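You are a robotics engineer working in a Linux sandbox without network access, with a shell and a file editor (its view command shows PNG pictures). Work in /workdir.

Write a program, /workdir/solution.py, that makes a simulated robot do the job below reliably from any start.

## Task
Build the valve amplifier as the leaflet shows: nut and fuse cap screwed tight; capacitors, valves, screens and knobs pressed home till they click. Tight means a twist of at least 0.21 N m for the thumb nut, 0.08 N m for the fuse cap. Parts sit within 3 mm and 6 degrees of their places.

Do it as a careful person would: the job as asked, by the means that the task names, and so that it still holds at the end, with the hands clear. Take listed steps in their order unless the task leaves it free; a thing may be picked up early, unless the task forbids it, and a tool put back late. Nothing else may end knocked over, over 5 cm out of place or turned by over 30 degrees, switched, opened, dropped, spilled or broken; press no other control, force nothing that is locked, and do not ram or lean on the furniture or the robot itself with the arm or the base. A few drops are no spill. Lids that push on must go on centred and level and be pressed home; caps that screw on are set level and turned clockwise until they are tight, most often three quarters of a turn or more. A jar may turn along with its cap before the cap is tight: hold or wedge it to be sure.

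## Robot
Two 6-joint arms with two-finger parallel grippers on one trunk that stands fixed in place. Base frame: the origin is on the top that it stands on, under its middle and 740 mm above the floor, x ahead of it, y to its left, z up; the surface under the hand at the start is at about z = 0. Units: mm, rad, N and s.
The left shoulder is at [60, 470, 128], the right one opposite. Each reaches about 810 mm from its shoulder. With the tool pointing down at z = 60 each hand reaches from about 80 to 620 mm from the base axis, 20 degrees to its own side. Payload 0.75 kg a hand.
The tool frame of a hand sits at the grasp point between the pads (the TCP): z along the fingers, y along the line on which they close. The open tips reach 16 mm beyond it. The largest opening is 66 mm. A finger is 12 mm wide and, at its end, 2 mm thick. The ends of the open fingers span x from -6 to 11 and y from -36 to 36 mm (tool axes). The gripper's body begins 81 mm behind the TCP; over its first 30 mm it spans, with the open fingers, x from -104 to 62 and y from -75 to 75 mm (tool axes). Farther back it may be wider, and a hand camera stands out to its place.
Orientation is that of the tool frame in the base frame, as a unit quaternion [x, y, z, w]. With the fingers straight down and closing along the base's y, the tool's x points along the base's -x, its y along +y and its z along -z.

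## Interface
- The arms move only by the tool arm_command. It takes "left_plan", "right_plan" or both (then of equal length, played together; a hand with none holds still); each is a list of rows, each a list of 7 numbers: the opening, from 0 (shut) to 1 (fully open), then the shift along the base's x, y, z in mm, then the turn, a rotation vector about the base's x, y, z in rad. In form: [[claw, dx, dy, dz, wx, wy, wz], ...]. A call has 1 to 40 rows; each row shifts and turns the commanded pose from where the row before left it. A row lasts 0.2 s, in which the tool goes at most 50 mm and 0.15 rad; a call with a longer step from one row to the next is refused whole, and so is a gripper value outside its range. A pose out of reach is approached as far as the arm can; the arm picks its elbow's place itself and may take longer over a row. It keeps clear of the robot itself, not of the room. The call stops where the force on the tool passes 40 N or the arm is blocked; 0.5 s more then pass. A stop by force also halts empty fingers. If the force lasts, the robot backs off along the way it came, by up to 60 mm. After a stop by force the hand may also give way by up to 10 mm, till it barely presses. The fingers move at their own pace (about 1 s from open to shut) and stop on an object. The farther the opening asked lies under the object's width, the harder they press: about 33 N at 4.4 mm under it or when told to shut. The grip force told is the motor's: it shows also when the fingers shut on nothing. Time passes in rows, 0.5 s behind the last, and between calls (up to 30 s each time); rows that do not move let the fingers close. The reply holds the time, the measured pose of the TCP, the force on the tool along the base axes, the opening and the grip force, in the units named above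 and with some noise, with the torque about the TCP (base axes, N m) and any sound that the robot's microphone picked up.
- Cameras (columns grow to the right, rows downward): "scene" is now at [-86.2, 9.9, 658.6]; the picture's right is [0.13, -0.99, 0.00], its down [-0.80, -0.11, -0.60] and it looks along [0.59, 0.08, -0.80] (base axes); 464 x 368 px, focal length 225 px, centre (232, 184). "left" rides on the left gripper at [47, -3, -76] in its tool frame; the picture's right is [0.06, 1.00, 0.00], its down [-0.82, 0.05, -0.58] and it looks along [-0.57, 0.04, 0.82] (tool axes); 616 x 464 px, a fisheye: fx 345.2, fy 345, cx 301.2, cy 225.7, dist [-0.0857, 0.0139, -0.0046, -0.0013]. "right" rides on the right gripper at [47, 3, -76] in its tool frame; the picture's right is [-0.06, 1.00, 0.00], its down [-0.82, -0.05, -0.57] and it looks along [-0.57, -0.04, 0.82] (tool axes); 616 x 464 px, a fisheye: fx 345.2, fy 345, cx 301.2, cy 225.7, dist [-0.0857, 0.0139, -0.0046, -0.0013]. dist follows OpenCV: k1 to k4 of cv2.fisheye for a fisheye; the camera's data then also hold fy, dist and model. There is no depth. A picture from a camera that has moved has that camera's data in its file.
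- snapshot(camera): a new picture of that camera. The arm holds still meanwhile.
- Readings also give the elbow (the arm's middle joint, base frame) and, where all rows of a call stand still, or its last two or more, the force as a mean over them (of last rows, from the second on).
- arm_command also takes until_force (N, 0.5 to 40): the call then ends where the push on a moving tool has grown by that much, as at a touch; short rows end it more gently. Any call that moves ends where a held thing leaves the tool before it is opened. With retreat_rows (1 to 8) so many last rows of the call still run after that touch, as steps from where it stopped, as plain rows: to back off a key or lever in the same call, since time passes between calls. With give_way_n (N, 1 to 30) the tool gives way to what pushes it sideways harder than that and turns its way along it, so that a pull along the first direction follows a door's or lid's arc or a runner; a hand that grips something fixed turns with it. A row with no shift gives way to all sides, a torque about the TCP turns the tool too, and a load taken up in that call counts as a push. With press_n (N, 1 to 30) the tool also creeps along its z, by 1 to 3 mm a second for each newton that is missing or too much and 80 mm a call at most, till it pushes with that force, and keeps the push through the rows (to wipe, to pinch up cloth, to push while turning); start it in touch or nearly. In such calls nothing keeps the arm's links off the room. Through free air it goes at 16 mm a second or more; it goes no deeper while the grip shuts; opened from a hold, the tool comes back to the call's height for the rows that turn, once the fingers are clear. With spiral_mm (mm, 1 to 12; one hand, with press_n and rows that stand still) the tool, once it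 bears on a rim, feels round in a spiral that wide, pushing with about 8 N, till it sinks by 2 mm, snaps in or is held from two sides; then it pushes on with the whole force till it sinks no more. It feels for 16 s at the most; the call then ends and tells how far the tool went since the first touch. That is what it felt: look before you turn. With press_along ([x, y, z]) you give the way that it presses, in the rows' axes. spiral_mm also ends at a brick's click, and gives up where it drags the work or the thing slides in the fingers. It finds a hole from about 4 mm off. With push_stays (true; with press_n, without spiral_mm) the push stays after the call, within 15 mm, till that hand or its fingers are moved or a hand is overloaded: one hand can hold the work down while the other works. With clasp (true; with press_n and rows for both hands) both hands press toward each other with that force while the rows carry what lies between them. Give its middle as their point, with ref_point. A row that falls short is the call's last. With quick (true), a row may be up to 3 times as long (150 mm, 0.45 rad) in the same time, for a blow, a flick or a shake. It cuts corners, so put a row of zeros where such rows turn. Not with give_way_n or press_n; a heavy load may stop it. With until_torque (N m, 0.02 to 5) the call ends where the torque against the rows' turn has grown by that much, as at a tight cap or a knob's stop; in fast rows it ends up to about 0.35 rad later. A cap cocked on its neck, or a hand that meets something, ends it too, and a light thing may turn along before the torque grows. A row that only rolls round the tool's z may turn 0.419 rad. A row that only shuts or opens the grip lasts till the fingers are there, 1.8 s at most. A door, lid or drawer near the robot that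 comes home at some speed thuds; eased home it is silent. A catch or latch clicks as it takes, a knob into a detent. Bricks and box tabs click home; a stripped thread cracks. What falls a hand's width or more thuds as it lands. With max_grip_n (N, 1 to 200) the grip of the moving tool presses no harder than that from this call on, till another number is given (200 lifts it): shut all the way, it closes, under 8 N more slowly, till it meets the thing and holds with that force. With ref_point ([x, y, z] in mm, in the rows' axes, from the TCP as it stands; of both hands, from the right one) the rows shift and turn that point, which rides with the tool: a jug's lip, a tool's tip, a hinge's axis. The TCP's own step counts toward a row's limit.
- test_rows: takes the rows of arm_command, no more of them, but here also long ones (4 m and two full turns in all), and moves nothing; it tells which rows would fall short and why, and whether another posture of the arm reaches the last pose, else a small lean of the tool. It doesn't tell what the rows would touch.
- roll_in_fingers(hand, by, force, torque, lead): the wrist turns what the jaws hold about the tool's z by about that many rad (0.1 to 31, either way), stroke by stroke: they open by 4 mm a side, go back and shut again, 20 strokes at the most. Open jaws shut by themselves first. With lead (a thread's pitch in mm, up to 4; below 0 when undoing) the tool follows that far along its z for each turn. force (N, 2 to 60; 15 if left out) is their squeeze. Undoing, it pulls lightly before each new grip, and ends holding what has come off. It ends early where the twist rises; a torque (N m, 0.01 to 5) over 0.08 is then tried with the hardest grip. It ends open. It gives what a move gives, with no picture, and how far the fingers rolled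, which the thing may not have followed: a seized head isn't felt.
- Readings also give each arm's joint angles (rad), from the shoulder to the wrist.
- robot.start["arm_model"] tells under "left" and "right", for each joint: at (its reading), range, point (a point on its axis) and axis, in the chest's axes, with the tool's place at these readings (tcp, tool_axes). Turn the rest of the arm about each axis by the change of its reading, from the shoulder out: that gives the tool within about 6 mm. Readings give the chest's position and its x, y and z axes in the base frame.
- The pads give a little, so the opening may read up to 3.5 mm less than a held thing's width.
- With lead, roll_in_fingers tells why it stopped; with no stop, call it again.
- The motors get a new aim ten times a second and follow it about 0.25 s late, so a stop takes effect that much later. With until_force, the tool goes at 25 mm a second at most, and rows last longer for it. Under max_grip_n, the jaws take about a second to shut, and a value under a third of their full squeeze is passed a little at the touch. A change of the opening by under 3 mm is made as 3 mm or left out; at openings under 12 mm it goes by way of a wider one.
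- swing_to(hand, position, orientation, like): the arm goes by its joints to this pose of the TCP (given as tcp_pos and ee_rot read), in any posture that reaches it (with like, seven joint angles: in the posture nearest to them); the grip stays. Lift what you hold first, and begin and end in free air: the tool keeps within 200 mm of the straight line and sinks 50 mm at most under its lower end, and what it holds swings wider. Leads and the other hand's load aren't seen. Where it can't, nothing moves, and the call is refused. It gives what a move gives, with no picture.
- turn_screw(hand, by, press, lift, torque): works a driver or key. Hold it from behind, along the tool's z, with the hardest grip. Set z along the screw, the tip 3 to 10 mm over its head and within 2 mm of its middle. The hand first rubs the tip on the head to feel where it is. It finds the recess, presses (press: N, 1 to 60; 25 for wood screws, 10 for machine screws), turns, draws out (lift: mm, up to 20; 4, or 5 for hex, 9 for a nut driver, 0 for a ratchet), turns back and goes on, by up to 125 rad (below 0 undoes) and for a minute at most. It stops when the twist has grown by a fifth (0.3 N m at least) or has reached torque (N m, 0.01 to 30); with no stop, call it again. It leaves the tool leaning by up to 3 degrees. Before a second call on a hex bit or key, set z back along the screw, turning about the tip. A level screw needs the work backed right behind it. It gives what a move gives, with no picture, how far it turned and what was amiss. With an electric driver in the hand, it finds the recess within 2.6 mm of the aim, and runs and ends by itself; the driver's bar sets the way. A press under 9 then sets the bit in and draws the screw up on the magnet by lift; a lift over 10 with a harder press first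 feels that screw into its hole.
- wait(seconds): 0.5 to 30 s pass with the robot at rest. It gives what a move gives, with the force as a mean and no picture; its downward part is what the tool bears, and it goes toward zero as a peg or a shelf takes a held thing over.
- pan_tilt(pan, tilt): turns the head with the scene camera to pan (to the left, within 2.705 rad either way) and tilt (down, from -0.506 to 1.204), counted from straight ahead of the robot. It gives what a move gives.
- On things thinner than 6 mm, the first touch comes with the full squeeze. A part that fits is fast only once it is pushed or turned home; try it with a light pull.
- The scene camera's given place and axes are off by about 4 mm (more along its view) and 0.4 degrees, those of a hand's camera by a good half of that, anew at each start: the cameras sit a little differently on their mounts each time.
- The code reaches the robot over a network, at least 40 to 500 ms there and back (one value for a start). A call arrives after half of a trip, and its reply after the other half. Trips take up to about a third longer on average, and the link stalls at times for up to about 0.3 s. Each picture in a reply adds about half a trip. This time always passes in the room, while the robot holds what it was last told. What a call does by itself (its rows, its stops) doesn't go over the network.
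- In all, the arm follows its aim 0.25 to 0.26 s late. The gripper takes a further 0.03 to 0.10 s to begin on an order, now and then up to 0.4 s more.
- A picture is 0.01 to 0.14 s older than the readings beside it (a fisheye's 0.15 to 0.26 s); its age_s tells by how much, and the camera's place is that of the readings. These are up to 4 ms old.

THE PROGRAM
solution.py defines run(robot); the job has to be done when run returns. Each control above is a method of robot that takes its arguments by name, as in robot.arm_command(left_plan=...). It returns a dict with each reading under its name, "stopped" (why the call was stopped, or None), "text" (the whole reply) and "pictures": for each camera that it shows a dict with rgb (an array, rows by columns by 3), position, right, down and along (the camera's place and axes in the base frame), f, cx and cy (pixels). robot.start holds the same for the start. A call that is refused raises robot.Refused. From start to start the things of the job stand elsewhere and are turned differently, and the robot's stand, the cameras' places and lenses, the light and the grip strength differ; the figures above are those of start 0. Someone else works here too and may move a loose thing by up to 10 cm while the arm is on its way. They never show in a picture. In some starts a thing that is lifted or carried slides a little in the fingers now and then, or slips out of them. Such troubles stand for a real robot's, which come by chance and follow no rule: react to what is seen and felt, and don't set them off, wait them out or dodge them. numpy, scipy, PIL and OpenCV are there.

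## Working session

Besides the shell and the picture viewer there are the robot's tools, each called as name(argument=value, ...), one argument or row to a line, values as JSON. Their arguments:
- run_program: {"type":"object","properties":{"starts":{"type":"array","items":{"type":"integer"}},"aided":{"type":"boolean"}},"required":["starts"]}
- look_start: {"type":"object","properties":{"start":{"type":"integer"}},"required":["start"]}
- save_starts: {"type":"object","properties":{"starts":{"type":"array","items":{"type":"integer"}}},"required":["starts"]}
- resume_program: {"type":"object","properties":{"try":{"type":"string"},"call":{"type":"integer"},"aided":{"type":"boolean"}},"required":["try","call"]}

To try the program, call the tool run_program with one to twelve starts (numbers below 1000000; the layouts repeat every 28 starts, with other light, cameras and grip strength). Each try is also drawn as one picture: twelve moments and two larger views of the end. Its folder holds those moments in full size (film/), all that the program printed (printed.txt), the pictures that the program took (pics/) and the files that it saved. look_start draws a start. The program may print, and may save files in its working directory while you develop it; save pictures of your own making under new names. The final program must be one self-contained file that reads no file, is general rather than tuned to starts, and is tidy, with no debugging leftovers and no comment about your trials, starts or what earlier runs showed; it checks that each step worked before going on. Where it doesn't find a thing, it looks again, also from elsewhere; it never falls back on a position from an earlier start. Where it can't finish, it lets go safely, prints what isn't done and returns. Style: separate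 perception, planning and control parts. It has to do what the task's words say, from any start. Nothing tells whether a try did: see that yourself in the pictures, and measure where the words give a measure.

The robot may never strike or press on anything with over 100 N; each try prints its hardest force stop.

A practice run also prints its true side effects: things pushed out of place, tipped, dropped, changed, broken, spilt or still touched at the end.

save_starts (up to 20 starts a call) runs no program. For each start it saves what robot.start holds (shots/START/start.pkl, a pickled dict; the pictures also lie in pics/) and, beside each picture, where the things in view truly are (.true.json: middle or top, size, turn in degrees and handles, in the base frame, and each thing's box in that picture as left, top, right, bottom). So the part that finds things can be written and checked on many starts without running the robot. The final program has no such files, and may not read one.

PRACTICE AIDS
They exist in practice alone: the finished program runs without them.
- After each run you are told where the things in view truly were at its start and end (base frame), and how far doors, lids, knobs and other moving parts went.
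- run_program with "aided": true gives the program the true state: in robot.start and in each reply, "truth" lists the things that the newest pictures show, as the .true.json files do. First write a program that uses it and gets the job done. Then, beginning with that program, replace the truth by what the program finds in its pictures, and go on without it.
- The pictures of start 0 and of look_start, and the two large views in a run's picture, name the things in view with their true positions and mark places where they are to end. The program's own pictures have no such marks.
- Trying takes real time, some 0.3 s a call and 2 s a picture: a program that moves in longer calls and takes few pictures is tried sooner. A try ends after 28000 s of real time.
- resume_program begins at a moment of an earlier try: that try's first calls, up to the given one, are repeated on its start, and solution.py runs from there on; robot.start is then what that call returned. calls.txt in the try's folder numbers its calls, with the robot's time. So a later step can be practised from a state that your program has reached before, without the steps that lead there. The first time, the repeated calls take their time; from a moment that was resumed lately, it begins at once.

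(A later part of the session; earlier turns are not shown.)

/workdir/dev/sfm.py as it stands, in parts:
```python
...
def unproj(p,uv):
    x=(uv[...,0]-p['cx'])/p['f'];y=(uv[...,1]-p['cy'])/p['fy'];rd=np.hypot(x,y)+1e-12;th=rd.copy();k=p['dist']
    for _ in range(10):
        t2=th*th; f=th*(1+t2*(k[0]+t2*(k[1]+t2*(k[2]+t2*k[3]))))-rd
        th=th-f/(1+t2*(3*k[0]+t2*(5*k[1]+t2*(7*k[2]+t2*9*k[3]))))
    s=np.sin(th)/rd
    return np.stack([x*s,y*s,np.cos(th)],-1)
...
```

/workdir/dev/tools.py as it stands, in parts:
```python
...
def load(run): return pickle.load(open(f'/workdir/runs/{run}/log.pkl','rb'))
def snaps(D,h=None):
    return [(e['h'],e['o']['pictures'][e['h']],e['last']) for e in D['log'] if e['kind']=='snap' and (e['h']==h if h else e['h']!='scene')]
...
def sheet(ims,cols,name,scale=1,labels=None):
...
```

```bash
cd /workdir/dev; python3 - <<'EOF'
from sfm import *
np.set_printoptions(precision=1,suppress=True)
P,off=pickle.load(open('fing.pkl','rb'))
p=snaps(load('006_start8'),'left')[0][1]
R=Rot.from_rotvec(np.radians([-28.1,-26.45,83.6])).as_matrix();t=np.array([47,-2.8,-75.75])+off[8,'left'][:3]
def tri(obs):
    A=[];b=[]
    for uv,gap,sg in obs:
        d=R@unproj(p,np.array(uv,float));Pm=np.eye(3)-np.outer(d,d)
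        A.append(Pm*np.array([1,sg,1]));b.append(Pm@(t-[0,sg*gap/2,0]))
    return np.linalg.lstsq(np.vstack(A),np.concatenate(b),rcond=None)[0]
print('knuckle',tri([((22,197),66,-1),((562,224),66,1),((110,198),33,-1),((488,219),33,1),((243,203),0,-1),((347,209),0,1)]))
print('knuckle outer',tri([((100,192),0,-1),((493,210),0,1),((578,219),33,1)]))
print('root',tri([((108,414),66,-1),((462,429),66,1),((174,433),33,-1),((404,441),33,1),((250,444),0,-1),((318,447),0,1)]))
EOF
mkdir -p src; cat > src/10_geometry.py <<'EOF'


# =====================================================================================================
# Geometry
# =====================================================================================================

UP = np.array([0.0, 0.0, 1.0])


def unit(v):
    return v / np.maximum(np.linalg.norm(v, axis=-1, keepdims=True), 1e-12)


def heading(angle):
    return np.array([math.cos(angle), math.sin(angle), 0.0])


def rotation(vector):
    return cv2.Rodrigues(np.asarray(vector, float))[0]


def rotation_vector(matrix):
    return Rotation.from_matrix(matrix).as_rotvec()


def turn_between(a, b):
    """The rotation vector that takes the unit vector a to the unit vector b."""
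    axis = np.cross(a, b)
    return unit(axis) * math.atan2(np.linalg.norm(axis), a @ b)


def pose(rot=None, place=(0, 0, 0)):
    result = np.eye(4)
    if rot is not None:
        result[:3, :3] = rot
    result[:3, 3] = place
    return result


def inverse(frame):
    return pose(frame[:3, :3].T, -frame[:3, :3].T @ frame[:3, 3])


def carry(frame, points):
    return np.asarray(points, float) @ frame[:3, :3].T + frame[:3, 3]


def nudged(frame, step):
    """The frame shifted by step[:3] and turned about its own origin by step[3:], both in the outer axes."""
    return pose(rotation(step[3:]) @ frame[:3, :3], frame[:3, 3] + step[:3])


def shifted(frame, shift):
    return pose(frame[:3, :3], frame[:3, 3] + shift)


def step_between(start, end):
    return np.r_[end[:3, 3] - start[:3, 3], rotation_vector(end[:3, :3] @ start[:3, :3].T)]


def square_to(axis):
    """Two unit vectors at right angles to the axis and to each other."""
    first = unit(np.cross(axis, [1.0, 0, 0] if abs(axis[2]) > 0.7 else UP))
    return first, np.cross(axis, first)


def hand_turn(azimuth, lean=0.0):
    """Tool axes with the fingers down, the camera's side towards the azimuth, the tips leant that way."""
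    side = heading(azimuth)
    x = side * math.cos(lean) + UP * math.sin(lean)
    z = side * math.sin(lean) - UP * math.cos(lean)
    return np.column_stack([x, np.cross(z, x), z])


class Kinematics:
    """An arm of ideal build: its six joint angles and its tool pose."""

    UPPER_ARM = (59.55, 300.0)
    FOREARM = 300.0
    HAND = 199.7
    LOW = np.array([-3.05, -1.81, 0.035, -3.05, -1.83, -3.05])
    HIGH = np.array([3.05, 1.22, 3.10, 3.05, 2.199, 3.05])
    FLANGE = np.array([[0, 0, 1.0], [0, 1, 0], [-1, 0, 0]])

    def __init__(self, side):
        self.sign = 1 if side == "left" else -1
        self.shoulder = np.array([60.0, 470.0 * self.sign, 128.0])

    def chain(self, q):
        """The tool pose, with a point on each joint's axis and the axes."""
        s = self.sign
        axes = np.array([[0, 0, -s], [0, 1, 0], [0, 1, 0], [-s, 0, 0], [0, 1, 0], [-s, 0, 0]], float)
        links = ([0, 0, 0], [self.UPPER_ARM[0], 0, self.UPPER_ARM[1]], [self.FOREARM, 0, 0],
                 [0, 0, 0], [0, 0, 0], [self.HAND, 0, 0])
        rot, place, points = np.eye(3), self.shoulder, np.zeros((6, 3))
        for i, angle in enumerate(q - np.array([0, 0, math.pi / 2, 0, 0, 0])):
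            turn = rotation(axes[i] * angle)
            points[i], axes[i] = place, rot @ axes[i]
            rot = rot @ turn
            place = place + rot @ links[i]
        return pose(rot @ self.FLANGE, place), points, axes

    def forward(self, q):
        return self.chain(q)[0]

    def solve(self, tool):
        """The joint angles for a tool pose, elbow up and wrist unflipped; None where it is too far."""
        wrist = tool[:3, 3] - self.HAND * tool[:3, 2] - self.shoulder
        upper, span = math.hypot(*self.UPPER_ARM), np.linalg.norm(wrist)
        if not 100 < span < upper + self.FOREARM:
            return None
        bend = math.atan2(*self.UPPER_ARM)
        azimuth = math.atan2(wrist[1], wrist[0])
        at_shoulder = math.acos((upper ** 2 + span ** 2 - self.FOREARM ** 2) / (2 * upper * span))
        at_elbow = math.acos((upper ** 2 + self.FOREARM ** 2 - span ** 2) / (2 * upper * self.FOREARM))
        q2 = math.atan2(math.hypot(wrist[0], wrist[1]), wrist[2]) - at_shoulder - bend
        q3 = math.pi - at_elbow + bend
        m = (rotation(UP * azimuth) @ rotation([0, q2 + q3 - math.pi / 2, 0])).T @ tool[:3, :3] @ self.FLANGE.T
        roll, pitch, spin = math.atan2(m[1, 0], -m[2, 0]), math.acos(np.clip(m[0, 0], -1, 1)), math.atan2(m[0, 1], m[0, 2])
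        return np.array([-self.sign * azimuth, q2, q3, -self.sign * roll, pitch, -self.sign * spin])

    def weight_torques(self, tool, points, axes):
        """What the links' weight asks of each joint, in N m."""
        masses = ((0.3 * points[1] + 0.7 * points[2], 0.79, 2), (0.6 * points[2] + 0.4 * points[4], 0.74, 3),
                  (0.55 * points[4] + 0.45 * tool[:3, 3], 0.75, 6))
        torques = np.zeros(6)
        for place, mass, joints in masses:
            arm = (place - points[:joints]) * 9.81e-3 * mass
            torques[:joints] += axes[:joints, 1] * arm[:, 0] - axes[:joints, 0] * arm[:, 1]
        return torques
EOF
cat > src/00_head.py <<'EOF'
"""Builds the valve amplifier as its leaflet shows."""
import math
from dataclasses import dataclass, field

import cv2
import numpy as np
from scipy.spatial.transform import Rotation
EOF
cat > src/20_pictures.py <<'EOF'


# =====================================================================================================
# Perception: pictures
# =====================================================================================================

FINGER_EDGES = np.array([[[9.0, 3.4, 13.5], [16.0, 17.6, -21.0]],       # front; y counts from the gripping face
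                         [[7.0, -0.1, 15.7], [0.5, -0.1, 15.8]],        # tip
                         [[-2.5, 0.2, 12.3], [-22.0, 5.35, -45.0]]])    # back
FINGER_OUTLINE = np.array([[8.6, -0.1, 15.7], [-1.3, -0.1, 15.8], [-12.8, 2.9, -18.0], [-24.3, 5.9, -51.7],
                           [-30.0, 5.0, -80.0], [KNUCKLE], [16.0, 17.6, -21.0], [8.6, 2.5, 15.7]])


class Picture:
    """A camera's picture, with the camera's pose in the base frame as well as it is known."""

    def __init__(self, data, place):
        self.rgb = np.ascontiguousarray(data["rgb"], np.uint8)
        self.place = place
        self.focal = np.array([data["f"], data.get("fy", data["f"])], float)
        self.centre = np.array([data["cx"], data["cy"]], float)
        self.lens = np.array(data["dist"], float) if data.get("model") == "fisheye" else None
        self.smooth = cv2.GaussianBlur(self.rgb.astype(np.float32), (0, 0), 0.8) + 8
        self.blocked = np.zeros(self.rgb.shape[:2], np.uint8)
        if self.lens is not None:
            self.blocked[:] = 1
            cv2.circle(self.blocked, tuple(self.centre.astype(int)), int(0.885 * self.focal[0]), 0, -1)

    @property
    def eye(self):
        return self.place[:3, 3]

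    def bent(self, angle):
        a, k = angle * angle, self.lens
        return angle * (1 + a * (k[0] + a * (k[1] + a * (k[2] + a * k[3]))))

    def pixels(self, local):
        """Where points given in the camera's axes show."""
        if self.lens is None:
            return local[..., :2] / np.maximum(local[..., 2:], 1e-3) * self.focal + self.centre
        off = np.hypot(local[..., 0], local[..., 1]) + 1e-9
        angle = np.arctan2(off, local[..., 2])
        radius = self.bent(np.minimum(angle, 1.2)) + np.maximum(angle - 1.2, 0)
        return local[..., :2] * (radius / off)[..., None] * self.focal + self.centre

    def project(self, points, place=None):
        place = self.place if place is None else place
        return self.pixels((points - place[:3, 3]) @ place[:3, :3])

    def rays(self, pixels):
        flat = (np.asarray(pixels, float) - self.centre) / self.focal
        if self.lens is None:
            return unit(np.concatenate([flat, np.ones_like(flat[..., :1])], -1)) @ self.place[:3, :3].T
        radius = np.linalg.norm(flat, axis=-1, keepdims=True) + 1e-12
        angles = np.linspace(0, 1.25, 500)
        angle = np.interp(radius, self.bent(angles), angles)
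        return np.concatenate([flat * np.sin(angle) / radius, np.cos(angle)], -1) @ self.place[:3, :3].T

    def on_level(self, pixels, height):
        """The points at that height which the pixels show."""
        rays = self.rays(pixels)
        return self.eye + rays * (height - self.eye[2]) / np.minimum(rays[..., 2:], -0.02)

    def sees(self, points, blocked=None):
        return sample(self.blocked if blocked is None else blocked, self.project(points), 1) == 0

    def block_fingers(self, tool, gap):
        for side in (-1, 1):
            ring = (FINGER_OUTLINE + [0, gap / 2, 0]) * [1, side, 1]
            dense = np.concatenate([np.linspace(a, b, 6) for a, b in zip(ring, np.roll(ring, -1, 0))])
            outline = np.round(self.project(carry(tool, dense))).astype(np.int32)
            cv2.fillPoly(self.blocked, [outline], 1)
            cv2.polylines(self.blocked, [outline], True, 1, 5)


def sample(image, pixels, outside=0):
    """The image's values at pixel positions of any shape."""
    flat = np.asarray(pixels, np.float32).reshape(-1, 2)
    count = len(flat)
    rows = np.zeros((count // 1024 + 1, 1024, 2), np.float32)
    rows.reshape(-1, 2)[:count] = flat
    kind = cv2.INTER_NEAREST if image.dtype == np.uint8 else cv2.INTER_LINEAR
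    values = cv2.remap(image, rows, None, kind, borderValue=(outside,) * 4)
    return values.reshape((-1,) + image.shape[2:])[:count].reshape(pixels.shape[:-1] + image.shape[2:])


class Scan:
    """Short lines across the edges that a model predicts, on which the real edges are looked for."""

    STEP = 0.25

    def __init__(self, pixels, along, towards, reach, blocked):
        across = unit(np.stack([-along[:, 1], along[:, 0]], 1))
        self.across = across * np.where((across * towards).sum(1) < 0, -1, 1)[:, None]
        self.pixels = pixels
        self.offsets = np.arange(-reach, reach + 0.01, self.STEP)
        self.free = sample(blocked, self.line(0), 1) == 0

    def line(self, shift):
        return self.pixels[:, None] + (self.offsets + shift)[None, :, None] * self.across[:, None]

    def rise(self, image, width=0.75):
        return sample(image, self.line(width)) - sample(image, self.line(-width))

    def ridge(self, image):
        return sample(image, self.line(0)) - (sample(image, self.line(-2)) + sample(image, self.line(2))) / 2

    def peaks(self, response, least):
        """The best place on each line, and whether it is a clear peak in free view."""
        best = np.where(self.free, response, -np.inf).argmax(1)
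        rows, inner = np.arange(len(best)), np.clip(best, 1, len(self.offsets) - 2)
        good = (best == inner) & (response[rows, best] > least) & self.free[rows, inner - 1] & self.free[rows, inner + 1]
        return self.pixels + self.offsets[best][:, None] * self.across, good


def robust_fit(misses, start, spread, tolerance, rounds=4):
    """Minimises misses(x), in pixels and with outliers, near x = 0; returns x and the data's information."""
    x = np.array(start, float)
    for _ in range(rounds):
        miss = misses(x)
        slopes = np.array([(misses(x + d) - miss) / d.sum() for d in np.diag(np.minimum(spread, 1) * 1e-3)])
        weighted = slopes / (1 + (miss / tolerance) ** 2) / tolerance ** 2
        information = weighted @ slopes.T
        x -= np.linalg.solve(information + np.diag(spread ** -2.0), weighted @ miss + x / spread ** 2)
    return x, information


def camera_seat(pictures, mount):
    """Where a hand's camera truly sits, from the outline of the open fingers in several of its pictures."""
    stack = np.array([p.smooth.max(-1) / np.median(p.smooth.max(-1)) for p in pictures])
    image, picture = stack.mean(0).astype(np.float32), pictures[0]
    points, along, outward = [], [], []
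    for side in (-1, 1):
        for (a, b), out in zip(FINGER_EDGES, ([1, 0, 0], [0, -1, 0], [0, -1, 0])):
            count = 8 if np.linalg.norm(b - a) < 10 else 16
            points += list((np.linspace(a, b, count) + [0, MAX_GAP / 2, 0]) * [1, side, 1])
            along += [unit(b - a) * [1, side, 1]] * count
            outward += [np.array(out) * [1, side, 1]] * count
    points, along, outward = np.array(points), np.array(along), np.array(outward)
    shift, spread = np.zeros(6), np.array([2.0] * 3 + [0.002] * 3)
    for reach in (26, 14, 7, 4, 2):
        place = nudged(mount, shift)
        pixels = picture.project(points, place)
        scan = Scan(pixels, picture.project(points + 0.1 * along, place) - pixels,
                    picture.project(points + 0.1 * outward, place) - pixels, reach, np.zeros_like(picture.blocked))
        found, good = scan.peaks(scan.rise(image), 0.03)
        shift, _ = robust_fit(lambda x: ((picture.project(points, nudged(mount, x)) - found) * scan.across).sum(1)[good],
                              shift, spread, max(0.5, reach / 4))
    return nudged(mount, shift) if good.mean() > 0.5 else None
EOF
```

```text
knuckle [ 27.2   5.4 -48.5]
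knuckle outer [ 29.8  20.9 -51.1]
root [-22.8   7.  -57.5]
```

```bash
cd /workdir/dev; python3 - <<'EOF'
s=open('src/20_pictures.py').read()
s=s.replace("[-30.0, 5.0, -80.0], [KNUCKLE], [16.0, 17.6, -21.0], [8.6, 2.5, 15.7]])","[-30.0, 3.0, -80.0], [10.0, 45.0, -80.0], [30.0, 36.0, -51.0], [29.5, 20.0, -49.5],\n                           [16.0, 17.6, -21.0], [8.6, 2.5, 15.7]])")
open('src/20_pictures.py','w').write(s)
EOF
cat > src/05_kit.py <<'EOF'


# =====================================================================================================
# The kit and the hands (mm). The chassis frame has x from V1 to V6, y towards the back, z up from the table.
# =====================================================================================================

DECK = 42.0
DECK_HALF = (160.0, 100.0)
RIM = 9.0
BOLT, PAD_RADIUS = (-108.0, 60.0), 30.5
VALVE_RINGS = {"V1": (-134.0, -6.0, 12.0, 14.9), "V2": (-80.0, -6.0, 9.4, 12.0), "V3": (-28.0, -6.0, 9.4, 12.0),
               "V4": (24.0, -6.0, 9.4, 12.0), "V5": (79.0, -6.0, 13.9, 16.9), "V6": (135.0, -6.0, 13.9, 16.9)}
CLIP_RINGS = {"C1": (-20.0, 62.0, 16.5), "C2": (45.0, 62.0, 16.5)}
DIALS, DIAL_RADIUS = {"GAIN": (-70.0, -66.0), "TONE": (0.0, -66.0), "LEVEL": (70.0, -66.0)}, 17.0

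SIDES = ("left", "right")
MAX_GAP = 66.0
CAMERA_MOUNTS = {"left": ((-28.10, -26.45, 83.60), (47.0, -2.8, -75.75)),
                 "right": ((-26.88, -28.53, 90.17), (47.0, 2.8, -75.75))}
EOF
cat > src/22_chassis.py <<'EOF'


# =====================================================================================================
# Perception: the chassis, which is also the target that the arms are calibrated on
# =====================================================================================================

class ChassisMarks:
    """The chassis's outline, pad, rings and dial dots as short edge pieces, in the chassis frame."""

    BORDER, RING_EDGE, THIN_RING, DOT = range(4)

    def __init__(self):
        rows = []
        hx, hy = DECK_HALF[0] - 0.6, DECK_HALF[1] - 0.6
        for s in (-1, 1):
            rows += [([x, s * hy, DECK], [0, s, 0], self.BORDER, "edge") for x in np.arange(-156, 157, 6.0)]
            rows += [([s * hx, y, DECK], [s, 0, 0], self.BORDER, "edge") for y in np.arange(-96, 97, 6.0)]
        for n in (heading(a) for a in np.arange(24) * math.pi / 12):
            rows.append((np.r_[BOLT, DECK] + PAD_RADIUS * n, -n, self.BORDER, "BOLT"))
            for name, (x, y, inner, outer) in VALVE_RINGS.items():
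                rows.append((np.array([x, y, DECK + RIM]) + inner * n, n, self.RING_EDGE, name))
                rows.append((np.array([x, y, DECK + RIM]) + outer * n, -n, self.RING_EDGE, name))
            for name, (x, y, radius) in CLIP_RINGS.items():
                rows.append((np.array([x, y, DECK + RIM]) + radius * n, n, self.THIN_RING, name))
        for x, y in DIALS.values():
            for angle in np.radians(np.linspace(-45, 225, 11)):
                place = np.array([x, y, DECK]) + DIAL_RADIUS * heading(angle)
                rows += [(place, n, self.DOT, "dial") for n in ([1, 0, 0], [0, 1, 0])]
        self.points, self.normals = (np.array([row[i] for row in rows], float) for i in (0, 1))
        self.kinds, self.owners = (np.array([row[i] for row in rows]) for i in (2, 3))


MARKS = ChassisMarks()


def blueness(picture):
    return np.log(picture.smooth[..., 2] / picture.smooth[..., 0])


def chassis_likeness(picture, blur):
    """A function that scores many camera poses (chassis frame) by how well the chassis would fit the picture."""
    free = 1 - picture.blocked.astype(np.float32)
    blue = cv2.GaussianBlur(np.clip(blueness(picture) * 5, -1, 1) * free, (0, 0), blur)
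    light = np.log(picture.smooth.mean(-1))
    size = 2 * int(5 * blur) + 3
    spots = np.clip(light - cv2.medianBlur(np.uint8(light * 40), size) / 40, 0, 0.6).astype(np.float32)
    spots *= free * (cv2.blur(blue, (size, size)) > 0.2)
    spots = cv2.GaussianBlur(spots, (0, 0), blur) - cv2.GaussianBlur(spots, (0, 0), 4 * blur)
    edge, rings = np.flatnonzero(MARKS.owners == "edge")[::3], np.flatnonzero(np.isin(MARKS.kinds, (1, 2)))[::5]
    points = np.r_[MARKS.points[edge] - 5 * MARKS.normals[edge], MARKS.points[edge] + 5 * MARKS.normals[edge],
                   MARKS.points[rings]]

    def score(rots, eyes):
        pixels = picture.pixels((points[None] - eyes[:, None]) @ rots)
        sides = sample(blue, pixels[:, :2 * len(edge)])
        return (sides[:, :len(edge)].sum(1) - sides[:, len(edge):].sum(1)
                + 10 * sample(spots, pixels[:, 2 * len(edge):]).sum(1))
    return score


def climb(score, guesses, spread, rounds=4):
    """Random search: keeps the best guesses and scatters new ones ever closer around them."""
    random = np.random.default_rng(0)
    for _ in range(rounds):
        best = guesses[np.argsort(-score(guesses))[:12]]
        guesses = np.r_[best, np.repeat(best, 40, 0) + random.normal(size=(480, len(spread))) * spread]
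        spread = spread * 0.45
    scores = score(guesses)
    return guesses[scores.argmax()], scores.max()


def find_chassis(picture):
    """The chassis frame from a picture of the whole table, or None."""
    likeness = chassis_likeness(picture, 1.0)

    def score(guesses):
        back = Rotation.from_rotvec(-guesses[:, 2:] * UP).as_matrix()
        eyes = picture.eye - np.c_[guesses[:, :2], np.zeros(len(guesses))]
        return likeness(back @ picture.place[:3, :3], np.einsum("nij,nj->ni", back, eyes))

    grid = np.stack(np.meshgrid(np.arange(60, 620, 4.0), np.arange(-450, 550, 4.0), [DECK], indexing="ij"), -1)[:, :, 0]
    blue = (sample(blueness(picture), picture.project(grid), -1) > 0.12).astype(np.float32)
    middle = grid[np.unravel_index(cv2.GaussianBlur(blue, (0, 0), 20).argmax(), blue.shape)][:2]
    random = np.random.default_rng(0)
    guesses = np.c_[middle + random.normal(size=(6000, 2)) * 22, random.uniform(0, math.pi, 6000)]
    first, _ = climb(score, guesses, np.array([8, 8, 0.06]))
    results = [climb(score, (first + [0, 0, half])[None], np.array([3, 3, 0.02])) for half in (0, math.pi)]
    (x, y, yaw), value = max(results, key=lambda result: result[1])
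    return pose(rotation(UP * yaw), [x, y, 0]) if value > 45 else None


def search_chassis(picture, camera):
    """The camera's pose in the chassis frame from a guess that may be many degrees off."""
    likeness = chassis_likeness(picture, 3.0)

    def score(guesses):
        return likeness(Rotation.from_rotvec(guesses[:, :3]).as_matrix() @ camera[:3, :3],
                        camera[:3, 3] + guesses[:, 3:] * camera[:3, 2])

    spread = np.array([0.08, 0.08, 0.08, 8.0])
    best, _ = climb(score, np.random.default_rng(0).normal(size=(3000, 4)) * spread, 0.4 * spread)
    return nudged(camera, np.r_[best[3] * camera[:3, 2], best[:3]])


def track_chassis(picture, camera, blocked, hidden, reaches, spread):
    """Refines the camera's pose in the chassis frame on the chassis's edges.

    Returns the pose, its information matrix and the share of the marks in view that fit it.
    """
    keep = ~np.isin(MARKS.owners, list(hidden))
    points, normals, kinds = MARKS.points[keep], MARKS.normals[keep], MARKS.kinds[keep]
    blue, light = blueness(picture), picture.smooth.mean(-1)
    step, information, fitting, expected = np.zeros(6), np.zeros((6, 6)), 0, 0
    for reach in reaches:
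        place = nudged(camera, step)
        pixels = picture.project(points, place)
        towards = picture.project(points + 0.1 * normals, place) - pixels
        scan = Scan(pixels, picture.project(points + 0.1 * np.cross(normals, UP), place) - pixels, towards, reach, blocked)
        facing = (unit(place[:3, 3] - points) * normals).sum(1)
        usable = scan.free.all(1) & (np.linalg.norm(towards, axis=1) > 0.05) & ((kinds != MARKS.RING_EDGE) | (facing > -0.03))
        if usable.sum() < 25:
            return camera, information, 0.0
        level = np.median(sample(light, pixels[usable]))
        response = np.select([kinds[:, None] == MARKS.BORDER, kinds[:, None] == MARKS.RING_EDGE],
                             [-3 * scan.rise(blue, 0.5), scan.rise(light, 0.5) / level], scan.ridge(light) / level)
        found, good = scan.peaks(response, 0.1)
        good &= usable

        def misses(x):
            return ((picture.project(points[good], nudged(camera, x)) - found[good]) * scan.across[good]).sum(1)

        if good.sum() < 20:
            return camera, information, 0.0
        step, information = robust_fit(misses, step, spread, max(0.5, reach / 4), 3)
        fitting, expected = (np.abs(misses(step)) < 0.8).sum(), usable.sum()
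    return nudged(camera, step), information, fitting / expected


class Calibration:
    """The arms' joint errors and the chassis's place, fitted to every sighting of the chassis so far."""

    PER_ARM = 22
    SPREAD = np.array([0.06] * 6 + [0.006] * 4 + [0.008] * 6 + [1.0] * 3 + [0.003] * 3)
    USUAL = np.array([1.0, 0.3, 1.3, 0.0, 1.5, 0.0])
    UNMODELLED = np.array([0.5] * 3 + [0.0022] * 3)

    def __init__(self):
        self.arms = {side: Kinematics(side) for side in SIDES}
        self.mounts = {side: pose(rotation(np.radians(turn)), place) for side, (turn, place) in CAMERA_MOUNTS.items()}
        self.errors = {side: np.zeros(self.PER_ARM) for side in SIDES}
        self.chassis_guesses, self.chassis_places, self.sightings = [], [], []

    @property
    def chassis(self):
        return self.chassis_frame(self.chassis_places[-1])

    @staticmethod
    def chassis_frame(place):
        return pose(rotation(UP * place[2]), [place[0], place[1], 0])

    def new_chassis_place(self, frame):
        place = np.array([frame[0, 3], frame[1, 3], math.atan2(frame[1, 0], frame[0, 0])])
        self.chassis_guesses.append(place)
        self.chassis_places.append(place.copy())

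    def error_terms(self, side, q):
        """How each fitted number turns the joints at this posture: zero offsets, sag, scale."""
        torques = self.arms[side].weight_torques(*self.arms[side].chain(q))
        return np.c_[np.eye(6), np.diag(torques)[:, 1:5], np.diag(q - self.USUAL)]

    def true_joints(self, side, read):
        return read + self.error_terms(side, read) @ self.errors[side][:16]

    def read_joints(self, side, true):
        read = true
        for _ in range(2):
            read = read + true - self.true_joints(side, read)
        return read

    def mount(self, side):
        return nudged(self.mounts[side], self.errors[side][16:] * [0, 0, 0, 1, 1, 1])

    def tool(self, side, read):
        return self.arms[side].forward(self.true_joints(side, read))

    def add(self, side, read, camera, information):
        """Takes in one sighting: the camera's pose in the chassis frame at these joint readings."""
        noise = np.linalg.inv(0.25 * information + 1e-6 * np.eye(6)) + np.diag(self.UNMODELLED ** 2)
        self.sightings.append((side, read, self.error_terms(side, read), camera, np.linalg.inv(noise),
                               len(self.chassis_places) - 1))
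        for _ in range(3 if len(self.sightings) < 12 else 1):
            self.refit()

    def refit(self):
        n = self.PER_ARM
        spread = np.r_[self.SPREAD, self.SPREAD, np.tile([8.0, 8.0, 0.03], len(self.chassis_places))]
        normal = np.diag(spread ** -2.0)
        pull = -normal @ np.r_[self.errors["left"], self.errors["right"],
                               (np.array(self.chassis_places) - self.chassis_guesses).ravel()]
        for side, read, terms, seen, weight, epoch in self.sightings:
            tool, points, axes = self.arms[side].chain(read + terms @ self.errors[side][:16])
            camera = tool @ nudged(self.mounts[side], self.errors[side][16:])
            chassis = self.chassis_frame(self.chassis_places[epoch])
            slopes, first = np.zeros((6, len(spread))), n * SIDES.index(side)
            slopes[:, first:first + 16] = np.r_[np.cross(axes, camera[:3, 3] - points).T, axes.T] @ terms
            slopes[:3, first + 16:first + 19] = slopes[3:, first + 19:first + 22] = tool[:3, :3]
            column = 2 * n + 3 * epoch
            slopes[0, column] = slopes[1, column + 1] = -1
            slopes[:, column + 2] = -np.r_[np.cross(UP, camera[:3, 3] - chassis[:3, 3]), UP]
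            slopes = np.kron(np.eye(2), chassis[:3, :3].T) @ slopes
            miss = step_between(inverse(chassis) @ camera, seen)
            trust = 1.0 if len(self.sightings) < 8 else 1 / (1 + miss @ weight @ miss / 40)
            normal += trust * slopes.T @ weight @ slopes
            pull += trust * slopes.T @ weight @ miss
        change = np.linalg.solve(normal, pull)
        for i, side in enumerate(SIDES):
            self.errors[side] += change[n * i:n * i + n]
        for i, place in enumerate(self.chassis_places):
            place += change[2 * n + 3 * i:2 * n + 3 * i + 3]
EOF
cat > build.py <<'EOF'
import sys,glob
def source(upto=99):
    return ''.join(open(f).read() for f in sorted(glob.glob('/workdir/dev/src/*.py')) if int(f.split('/')[-1][:2])<=upto)
if __name__=='__main__':
    s=source()
    for extra in sys.argv[1:]: s+='\n\n'+open('/workdir/dev/'+extra).read()
    compile(s,'solution.py','exec');open('/workdir/solution.py','w').write(s)
EOF
cat > lib.py <<'EOF'
import build,pickle,json,time,sys
exec(compile(build.source(),'lib_src','exec'))
from tools import sheet,load,snaps
np.set_printoptions(precision=2,suppress=True,linewidth=170)
def truth(s):
    seen={}
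    for c in ['scene','left','right']:
        for t in json.load(open(f'/workdir/shots/{s%28}/pics/000_{c}.true.json'))['things']: seen[(t['name'],tuple(t['centre']))]=t
    return list(seen.values())
def given(d):
    u,_,vt=np.linalg.svd(np.array([d['right'],d['down'],d['along']]).T);return pose(u@vt,d['position'])
EOF
cat > t1.py <<'EOF'
from lib import *
t0=time.time()
for s in range(28):
    d=pickle.load(open(f'../shots/{s}/start.pkl','rb'))['pictures']['scene']
    F=find_chassis(Picture(d,given(d)));t=[t for t in truth(s) if 'chassis' in t['name']][0]
    print(s,None if F is None else (F[:2,3]-t['centre'][:2],round((np.degrees(np.arctan2(F[1,0],F[0,0]))-t['yaw']+180)%360-180,1)),end='; ')
print(time.time()-t0)
for run in ('006_start0','006_start4','006_start8'):
    D=load(run);d=D['log'][-1]['o']['pictures']['scene'];C=Calibration();C.new_chassis_place(find_chassis(Picture(d,given(d))))
    for h in SIDES:
        S=snaps(D,h)[:33];m=camera_seat([Picture(p,np.eye(4)) for _,p,_ in S[:5]],C.mounts[h]);print(step_between(C.mounts[h],m));C.mounts[h]=m
        E=[];t0=time.time()
        for i,(_,p,o) in enumerate(S):
            q=np.array(o[h+'_joint angles'])[[0,1,3,4,5,6]];T=C.tool(h,q);P=Picture(p,T@C.mount(h));P.block_fingers(T,66)
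            c0=c=inverse(C.chassis)@P.place
            if i<3: c=search_chassis(P,c)
            c,I,f=track_chassis(P,c,P.blocked,[],(8,5,3,2),np.array([10]*3+[.1]*3))
            E.append(np.r_[step_between(c0,c)*([1]*3+[57.3]*3),f]);C.add(h,q,c,I)
        E=np.array(E);print(E[1:5]);print(np.sqrt((E[8:]**2).mean(0)),E[:,-1].min(),(time.time()-t0)/33)
    print(C.chassis_places,[np.r_[np.degrees(C.errors[h][:16]),C.errors[h][16:19]] for h in SIDES])
EOF
OMP_NUM_THREADS=1 python3 t1.py
```

```text
Traceback (most recent call last):
  File "/workdir/dev/t1.py", line 5, in <module>
    F=find_chassis(Picture(d,given(d)));t=[t for t in truth(s) if 'chassis' in t['name']][0]
  File "lib_src", line 393, in find_chassis
  File "lib_src", line 372, in climb
ValueError: operands could not be broadcast together with shapes (40,3) (480,3) 
```

```bash
cd /workdir/dev; sed -i 's/guesses = np.r_\[best, np.repeat(best, 40, 0) + random.normal/guesses = np.r_[best, np.resize(best, (480, len(spread))) + random.normal/' src/22_chassis.py; OMP_NUM_THREADS=1 python3 t1.py
```

```text
0 (array([ 0.56, -2.55]), np.float64(-0.1)); 1 (array([-6.7 , -1.26]), np.float64(-0.3)); 2 (array([ 1.55, -1.71]), np.float64(0.4)); 3 (array([0.54, 2.89]), np.float64(-0.4)); 4 (array([-2.53,  4.51]), np.float64(-0.1)); 5 (array([-1.26, 12.89]), np.float64(-0.2)); 6 (array([9.22, 4.5 ]), np.float64(-0.5)); 7 (array([3.97, 8.43]), np.float64(-0.2)); 8 (array([-0.02, -7.07]), np.float64(-0.4)); 9 (array([ 5.26, -3.99]), np.float64(-0.2)); 10 (array([4.34, 5.11]), np.float64(-0.4)); 11 (array([-4.01,  0.92]), np.float64(0.2)); 12 (array([-5.43,  2.72]), np.float64(-0.1)); 13 (array([-5.44,  0.78]), np.float64(-0.2)); 14 (array([-2.99,  1.06]), np.float64(-0.5)); 15 (array([-3.91,  5.31]), np.float64(-0.3));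 16 (array([ 0.99, -1.43]), np.float64(-0.5)); 17 (array([-1.22,  9.1 ]), np.float64(1.1)); 18 (array([ 3.93, -3.28]), np.float64(0.3)); 19 (array([-0.72,  3.3 ]), np.float64(0.0)); 20 (array([5.63, 2.98]), np.float64(0.2)); 21 (array([ 0.49, -2.29]), np.float64(0.5)); 22 (array([ 0.72, -6.8 ]), np.float64(-0.7)); 23 (array([-1.43,  3.65]), np.float64(-0.4)); 24 (array([-0.76,  2.35]), np.float64(-0.5)); 25 (array([0.18, 4.63]), np.float64(0.0)); 26 (array([-1.73, -1.4 ]), np.float64(0.2)); 27 (array([-2.75,  2.17]), np.float64(-0.4)); 9.827775955200195
[ 0.63 -1.63 -3.61 -0.    0.    0.  ]
[[ 1.04 -0.04  0.37 -0.09  0.16 -0.13  0.92]
 [ 0.72 -1.51  0.04  0.15  0.1  -0.    0.91]
 [ 1.72 -1.14 -0.54  0.31  0.24  0.04  0.97]
 [-1.21  1.01 -0.29 -0.25 -0.2   0.    0.95]]
[0.78 1.45 0.9  0.32 0.17 0.09 0.95] 0.8769230769230769 0.13786117235819498
[ 2.27 -0.19 -2.64  0.    0.    0.  ]
[[ 0.37  1.89 -0.16 -0.64 -0.06 -0.04  0.94]
 [-0.17 -0.58  0.2   0.11 -0.07 -0.1   0.99]
 [-0.56  0.2   0.29 -0.23 -0.01 -0.12  0.98]
 [ 0.16 -0.23 -0.47 -0.    0.09 -0.06  0.96]]
[0.66 1.01 0.89 0.18 0.1  0.12 0.94] 0.749271137026239 0.18543425473299893
[array([346.16,  49.15,  -1.56])] [array([-1.09, -0.39, -0.25,  2.69,  1.28, -2.01,  0.01,  0.04, -0.02, -0.16, -0.15, -0.01,  0.14,  0.03,  0.14, -0.01,  0.31,  0.35, -0.99]), array([ 1.09, -1.04, -0.57, -2.23, -0.33,  0.14,  0.12,  0.25,  0.07,  0.01,  0.06, -0.43, -0.07,  0.02,  0.11,  0.01,  0.13,  0.46, -0.68])]
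[ 1.3  -1.28  0.04 -0.   -0.   -0.  ]
[[-0.55  2.2  -2.68 -0.52  0.32  0.2   0.96]
 [ 1.76  2.77 -2.23 -0.36 -0.07  0.13  0.8 ]
 [ 0.94 -0.81 -0.94  0.3   0.05  0.05  0.91]
 [-0.26 -0.05 -0.59 -0.09 -0.06  0.13  0.98]]
[0.6  1.62 0.96 0.36 0.16 0.09 0.95] 0.8041543026706232 0.13380790479255444
[ 3.95  2.11 -3.52 -0.    0.    0.  ]
[[ 0.11  1.37 -0.49 -1.04  0.5   0.1   0.96]
 [-0.52  0.87 -0.36  0.02  0.08 -0.05  0.97]
 [-0.29 -0.74 -0.75  0.12 -0.04 -0.18  0.98]
 [-0.03  0.96 -0.39 -0.19  0.01  0.11  0.96]]
[0.75 1.03 1.01 0.2  0.16 0.1  0.93] 0.6171428571428571 0.16509504751725632
[array([351.8 ,  45.49,  -1.57])] [array([-2.8 , -0.36,  0.58,  7.88, -1.11,  0.85, -0.06, -0.15, -0.09, -0.21,  0.05,  0.19,  0.02,  0.19, -0.02,  0.01,  0.48,  0.31, -0.17]), array([-0.02, -0.61,  0.04, -0.97, -0.77,  2.3 , -0.  ,  0.14,  0.02,  0.02,  0.17, -0.  , -0.28, -0.1 , -0.08,  0.  ,  0.24, -0.16, -0.14])]
[-1.12  1.83 -2.64 -0.   -0.   -0.  ]
[[-0.11  0.98  0.08 -0.2   0.16  0.12  0.95]
 [ 1.25 -0.12 -0.06 -0.11 -0.09  0.17  0.91]
 [ 0.71 -1.17 -1.48  0.27  0.04  0.03  0.96]
 [ 0.57  0.28 -0.46 -0.17 -0.09 -0.08  0.99]]
[0.78 1.2  0.77 0.25 0.13 0.08 0.96] 0.8961038961038961 0.12199345501986417
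[ 2.34  1.47  0.33 -0.    0.    0.  ]
[[ 1.3   2.57  0.51 -0.79  0.35  0.11  0.96]
 [ 0.36  1.19  0.17 -0.01  0.23 -0.13  0.99]
 [ 0.71  0.04 -1.57 -0.04  0.   -0.33  0.98]
 [ 0.51  1.05 -0.32 -0.04 -0.    0.05  0.93]]
[0.72 1.29 1.37 0.21 0.16 0.13 0.94] 0.6106442577030813 0.16441070672237512
[array([349.04,  46.96,  -1.58])] [array([-1.  , -0.78,  0.47,  3.77, -0.67, -0.95,  0.01, -0.09, -0.  , -0.2 ,  0.31, -0.11, -0.15,  0.08, -0.28,  0.01,  0.25,  0.69,  0.23]), array([-2.16, -1.68,  0.11,  4.35,  0.74, -2.42,  0.09,  0.35, -0.02, -0.09,  0.36, -0.43, -0.33,  0.08, -0.03,  0.02,  0.16,  0.02, -0.23])]
```

```bash
cd /workdir/dev; cat > src/40_hand.py <<'EOF'


# =====================================================================================================
# Control: one hand
# =====================================================================================================

class Hand:
    """Moves one arm in calibrated coordinates and keeps its latest readings."""

    ROW_SHIFT, ROW_TURN = 45.0, 0.14

    def __init__(self, rig, side):
        self.rig, self.side = rig, side
        self.model = rig.calibration
        self.arm = self.model.arms[side]
        self.take_readings(rig.robot.start)
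        self.aim = self.read_pose
        self.claw = 1.0

    def take_readings(self, reply):
        side = self.side
        self.joints = np.array(reply[side + "_joint angles"], float)[[0, 1, 3, 4, 5, 6]]
        self.read_pose = pose(self.arm.forward(self.joints)[:3, :3], reply[side + "_tcp_pos"])
        self.force = np.array(reply[side + "_ft_force"], float)
        self.moment = np.array(reply[side + "_moment"], float)
        self.gap = float(reply[side + "_finger_gap"])

    @property
    def tool(self):
        """The true pose of the tool."""
        return self.model.tool(self.side, self.joints) @ inverse(self.arm.forward(self.joints)) @ self.read_pose

    def as_read(self, tool):
        """What the readings would tell with the tool truly at this pose."""
        joints = self.arm.solve(tool)
        if joints is None:
            return tool @ inverse(self.tool) @ self.read_pose
        return self.arm.forward(self.model.read_joints(self.side, joints))

    def rows_through(self, poses, pace=1.0):
        """Rows that lead the commanded pose through these poses, given as read."""
        rows, here = [], self.aim
        for there in poses:
            step = step_between(here, there)
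            count = max(1, math.ceil(max(np.linalg.norm(step[:3]) / self.ROW_SHIFT,
                                         np.linalg.norm(step[3:]) / self.ROW_TURN) / pace))
            rows += [np.r_[self.claw, step / count]] * count
            here = there
        return rows

    def still(self, count):
        return [np.r_[self.claw, np.zeros(6)]] * count

    def send(self, rows, **options):
        """Plays the rows; the reply tells of the last call that they took."""
        while True:
            now, rows = rows[:40], rows[40:]
            reply = self.rig.call("arm_command", **{self.side + "_plan": [[float(v) for v in row] for row in now]}, **options)
            for row in now:
                self.aim = nudged(self.aim, row[1:])
            if reply["stopped"] or "out of reach" in reply["text"] or "press_n" in options:
                self.aim = self.read_pose
                return reply
            if not rows:
                return reply

    def move(self, *tools, pace=1.0, rest=0, **options):
        return self.send(self.rows_through([self.as_read(tool) for tool in tools], pace) + self.still(rest), **options)

    def look(self):
        tool = self.tool
        data = self.rig.call("snapshot", camera=self.side)["pictures"][self.side]
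        picture = Picture(data, tool @ self.model.mount(self.side))
        picture.block_fingers(tool, self.gap)
        return picture


class Rig:
    """The robot: its calibration, its hands and its head."""

    def __init__(self, robot):
        self.robot = robot
        self.calibration = Calibration()
        self.hands = {side: Hand(self, side) for side in SIDES}

    def call(self, control, **arguments):
        reply = getattr(self.robot, control)(**arguments)
        for side, hand in self.hands.items():
            if side + "_tcp_pos" in reply:
                hand.take_readings(reply)
        return reply

    def overview(self):
        data = self.call("snapshot", camera="scene")["pictures"]["scene"]
        u, _, v = np.linalg.svd(np.column_stack([data["right"], data["down"], data["along"]]))
        return Picture(data, pose(u @ v, data["position"]))
EOF
cat > dbg.py <<'EOF'
import pickle, time
LOG=[];_call=Rig.call;_look=Hand.look
def call(self,control,**a):
    r=_call(self,control,**a)
    if control!='snapshot':
        extra=[l for l in r['text'].split('\n') if not any(k in l for k in ('_tcp_pos','_ee_rot','_ft_force','_moment','_finger_gap','_grasp_force','_joint angles','_elbow','chest ','head pan','joints allow')) and not l.startswith('t:')]
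        if extra or r['stopped']: print('   [%d] %s'%(len(LOG)+1,control),r['stopped'],extra)
    LOG.append(dict(kind=control,args=a,o={k:v for k,v in r.items() if k not in('pictures','text')},tool={h:x.tool for h,x in self.hands.items()}))
    if control=='snapshot': LOG[-1]['data']=r['pictures'][a['camera']]
    return r
def look(self):
    p=_look(self);LOG[-1].update(place=p.place,side=self.side,gap=self.gap,joints=self.joints,tag=TAG[0]);return p
TAG=['']
Rig.call=call;Hand.look=look
np.set_printoptions(precision=2,suppress=True,linewidth=170)
def save(rig): pickle.dump(dict(log=LOG,cal=rig.calibration.__dict__|{'arms':None}),open('log.pkl','wb'))
EOF
cat > e_cal.py <<'EOF'
def az_out(hand,p): return math.atan2(p[1]-hand.arm.shoulder[1],p[0]-hand.arm.shoulder[0])
def park(h): h.move(pose(hand_turn(math.pi-h.arm.sign*0.5),[300,h.arm.sign*400,250]))
def calibrate(rig):
    C=rig.calibration
    for h in rig.hands.values(): park(h)
    C.new_chassis_place(find_chassis(rig.overview()))
    for h in rig.hands.values():
        sg=h.arm.sign;obs=[];pics=[]
        for p,az,lean in (([300,50+sg*120,230],0,0),([300,50+sg*120,170],-1.2,-0.1),([330,50+sg*100,170],1.0,0.2),([290,50+sg*130,150],0,-0.4),([320,50+sg*100,150],-0.3,0.3)):
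            p=np.array(p,float)-([0,50,0] if sg<0 else 0)*np.ones(3)
            h.move(pose(hand_turn(az_out(h,p)+math.pi+sg*az,lean),p),rest=3)
            P=h.look();c=search_chassis(P,inverse(C.chassis)@P.place)
            c,I,f=track_chassis(P,c,P.blocked,[],(8,5,3,2),np.array([10]*3+[.1]*3));print(h.side,f)
            if f>0.6: C.add(h.side,h.joints,c,I)
            pics.append(P)
        park(h);h.send(h.still(2));pics+=[h.look()]*3
        for P in pics: P.place=np.eye(4)
        m=camera_seat(pics,C.mounts[h.side]);print(step_between(C.mounts[h.side],m));C.mounts[h.side]=m
        for _ in range(3): C.refit()
    print(C.chassis_places,[np.degrees(e[:6]) for e in C.errors.values()])
EOF
cat > e1.py <<'EOF'
def run(robot):
    rig=Rig(robot);calibrate(rig);L,R=rig.hands['left'],rig.hands['right']
    sc=rig.overview()
    things=[('trafo',306,281),('disc',333,503),('black',409,277),('green',223,435),('screen',171,355),('bknob',*sc.on_level([150,166],10)[:2]),('cap',*sc.on_level([125,170],10)[:2]),
      ('fuse',368,-166),('nut',416,-222),('capac',451,-152),('red',221,-144),('screen',107,-8),('green',358,-254)]
    for name,x,y in things:
        h=L if y>0 else R;TAG[0]=name;p=np.array([x,y,0.]);a=az_out(h,p)+math.pi
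        up=lambda T:shifted(T,UP*(160-T[2,3]))
        for da,lean,z in ((0,0,75),(1.3,-0.5,60),(-1.3,-0.5,60)):
            Rm=hand_turn(a+da,lean);T=pose(Rm,p+UP*15+0*Rm[:,0]);ray=unit(np.array([10,0,16.])-[47,0,-76]+np.array([14,0,0]))
            d=Rm@ray;cam=p+UP*15-d*(z+80-15)/abs(d[2])*(1 if lean==0 else 0.75);T=pose(Rm,cam-Rm@[47,0,-76]);T[2,3]=max(T[2,3],z)
            if h.arm.solve(T) is None: continue
            h.move(up(h.tool),up(T),T,rest=3);h.look()
        h.move(up(h.tool))
    # gripper from the side
    park(L);park(R);TAG[0]='grip'
    R.move(pose(hand_turn(math.pi),[280,-60,200]),rest=2)
    for az in (math.pi,math.pi*1.5):
        R.move(pose(hand_turn(az),[280,-60,200]),rest=2)
        L.move(pose(hand_turn(math.pi/2,-1.2),[280,130,230]),rest=3);L.look()
    park(L)
    # small moves
    TAG[0]='small';rng=np.random.default_rng(0)
    for p in ([230,-60,120],[330,-60,130],[230,-250,120]):
        T=pose(hand_turn(az_out(R,p)+math.pi),p);R.move(shifted(T,UP*60));R.move(T,rest=1)
        for k in range(5):
            e=step_between(R.tool,T);print('settle',e[:3],np.degrees(e[3:]),R.force)
            R.send([np.r_[1,e]]+R.still(1))
        for k in range(4):
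            T=shifted(T,-UP*6);R.send([np.r_[1,0,0,-6,0,0,0]]+R.still(1));e=step_between(R.tool,T);print('down',e[:3],np.degrees(e[3:]),R.force)
        for k in range(6):
            d=np.r_[heading(rng.uniform(0,6.3))*2,0,0,0];t=R.tool;R.send([np.r_[1,d]]+R.still(1));print('step',d[:3],step_between(t,R.tool)[:3])
        R.aim=R.read_pose
    for h,p in ((R,[220,-60,40]),(R,[250,-330,40]),(L,[200,220,40]),(L,[450,470,40])):
        T=pose(hand_turn(az_out(h,p)+math.pi),p);h.move(shifted(h.tool,UP*80),shifted(T,UP*100),T)
        f=h.force;r=h.move(shifted(T,-UP*40),pace=0.1,until_force=6);print('touch',carry(h.tool,[3.7,0,15.8]),f,h.force)
        h.send(h.still(2));print('  after',carry(h.tool,[3.7,0,15.8]),h.force)
        t=h.tool;h.send([np.r_[1,0,0,30,0,0,0]]+h.still(2));print('  up',step_between(t,h.tool)[:3])
    save(rig)
EOF
python3 build.py dbg.py e_cal.py e1.py
```

```text
(no output)
```

run_program(
  starts=[0],
)

```text
start 0: the program ran to its end; ended at 350 s after 198 calls; force stops 1, the hardest at 47 N; side effects: none; picture: runs/007_start0/film.png
truly, at the start (base frame, mm): amplifier chassis middle [348.0, 50.0, 46.0], turned -90.0 degrees; ring transformer middle [306.0, 281.0, 15.0], turned -163.0 degrees; clamp disc middle [333.0, 503.0, 6.0], turned -27.0 degrees; fuse middle [368.0, -166.0, 20.0], turned -111.0 degrees; thumb nut middle [416.0, -222.0, 7.0], turned 70.0 degrees; blue capacitor middle [147.0, 90.0, 15.0], turned -35.0 degrees; blue capacitor middle [451.0, -152.0, 15.0], turned 165.0 degrees; red rectifier valve middle [221.0, -144.0, 13.0], turned 112.0 degrees; large black valve middle [598.0, 454.0, 16.0], turned 178.0 degrees; large black valve middle [409.0, 277.0, 16.0], turned 124.0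 degrees; small green valve middle [514.0, 365.0, 10.0], turned -3.0 degrees; valve screen middle [107.0, -8.0, 15.0], turned 62.0 degrees; small green valve middle [358.0, -254.0, 10.0], turned -146.0 degrees; valve screen middle [171.0, 355.0, 15.0], turned -126.0 degrees; small green valve middle [223.0, 435.0, 10.0], turned 142.0 degrees; valve screen middle [537.0, -204.0, 15.0], turned 108.0 degrees
truly, at the end (base frame, mm): amplifier chassis middle [348.0, 50.0, 46.0], turned -90.0 degrees; ring transformer middle [306.0, 281.0, 15.0], turned -163.0 degrees; clamp disc middle [333.0, 503.0, 6.0], turned -27.0 degrees; fuse middle [368.0, -166.0, 20.0], turned -111.0 degrees; thumb nut middle [416.0, -222.0, 7.0], turned 70.0 degrees; blue capacitor middle [147.0, 90.0, 15.0], turned -35.0 degrees; blue capacitor middle [451.0, -152.0, 15.0], turned 165.0 degrees; red rectifier valve middle [221.0, -144.0, 13.0], turned 112.0 degrees; large black valve middle [598.0, 454.0, 16.0], turned 178.0 degrees; large black valve middle [409.0, 277.0, 16.0], turned 124.0 degrees; small green valve middle [514.0, 365.0, 10.0], turned -3.0 degrees; valve screen middle [107.0, -8.0, 15.0], turned 62.0 degrees; small green valve middle [358.0, -254.0, 10.0], turned -146.0 degrees; valve screen middle [171.0, 355.0, 15.0], turned -126.0 degrees; small green valve middle [223.0, 435.0, 10.0], turned 142.0 degrees; valve screen middle [537.0, -204.0, 15.0], turned 108.0 degrees
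s was asked; the commanded pose now lies on the row's line, as far along as the tool got ['stops so far: 1, the hardest at 47 N', "stopped in row 9 (right hand): the force on the tool changed by as much as was asked; the commanded pose now lies on the row's line, as far along as the tool got"]
touch [ 246.06 -330.38    2.07] [0.6 0.1 4.3] [-1.8 -0.7 -0.8]
   [189] arm_command None ['left_mean force: [-0.18, -0.09, 0.01]', 'right_mean force: [-0.61, 0.01, 0.59]', 'stops so far: 1, the hardest at 47 N']
  after [ 246.06 -330.38    2.07] [0.9 1.  0.5]
   [190] arm_command None ['left_mean force: [-0.05, 0.18, 0.07]', 'right_mean force: [0.05, 0.49, -4.96]', 'stops so far: 1, the hardest at 47 N']
  up [-3.16 -2.83 27.12]
   [191] arm_command None ['stops so far: 1, the hardest at 47 N']
   [192] arm_command stopped in row 8 (left hand): the force on the tool changed by as much as was asked; the commanded pose now lies on the row's line, as far along as the tool got ['stops so far: 1, the hardest at 47 N', "stopped in row 8 (left hand): the force on the tool changed by as much as was asked; the commanded pose now lies on the row's line, as far along as the tool got"]
touch [201.29 222.12   1.17] [ 0.5 -0.4  2.8] [-1.2  1.  -1.5]
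   [193] arm_command None ['left_mean force: [-0.73, 0.38, -1.12]', 'right_mean force: [1.11, 1.62, -0.73]', 'stops so far: 1, the hardest at 47 N']
  after [200.52 223.02   1.41] [ 0.   0.5 -1.6]
   [194] arm_command None ['left_mean force: [-0.27, 0.46, -4.84]', 'right_mean force: [0.98, 1.42, -1.19]', 'stops so far: 1, the hardest at 47 N']
  up [-1.02  3.83 25.16]
   [195] arm_command None ['stops so far: 1, the hardest at 47 N']
   [196] arm_command stopped in row 7 (left hand): the force on the tool changed by as much as was asked; the commanded pose now lies on the row's line, as far along as the tool got ['stops so far: 1, the hardest at 47 N', "stopped in row 7 (left hand): the force on the tool changed by as much as was asked; the commanded pose now lies on the row's line, as far along as the tool got"]
touch [445.46 468.91   3.79] [-0.4  0.1  3.5] [-0.9  0.2  0.1]
   [197] arm_command None ['left_mean force: [-0.76, 0.26, 1.18]', 'right_mean force: [-0.41, 0.31, -0.65]', 'stops so far: 1, the hardest at 47 N']
  after [444.74 468.82   3.74] [0.6 0.1 1.3]
   [198] arm_command None ['left_mean force: [0.3, 0.37, -4.73]', 'right_mean force: [-0.34, 0.47, -0.65]', 'stops so far: 1, the hardest at 47 N']
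  up [-3.82 -1.11 22.14]
```

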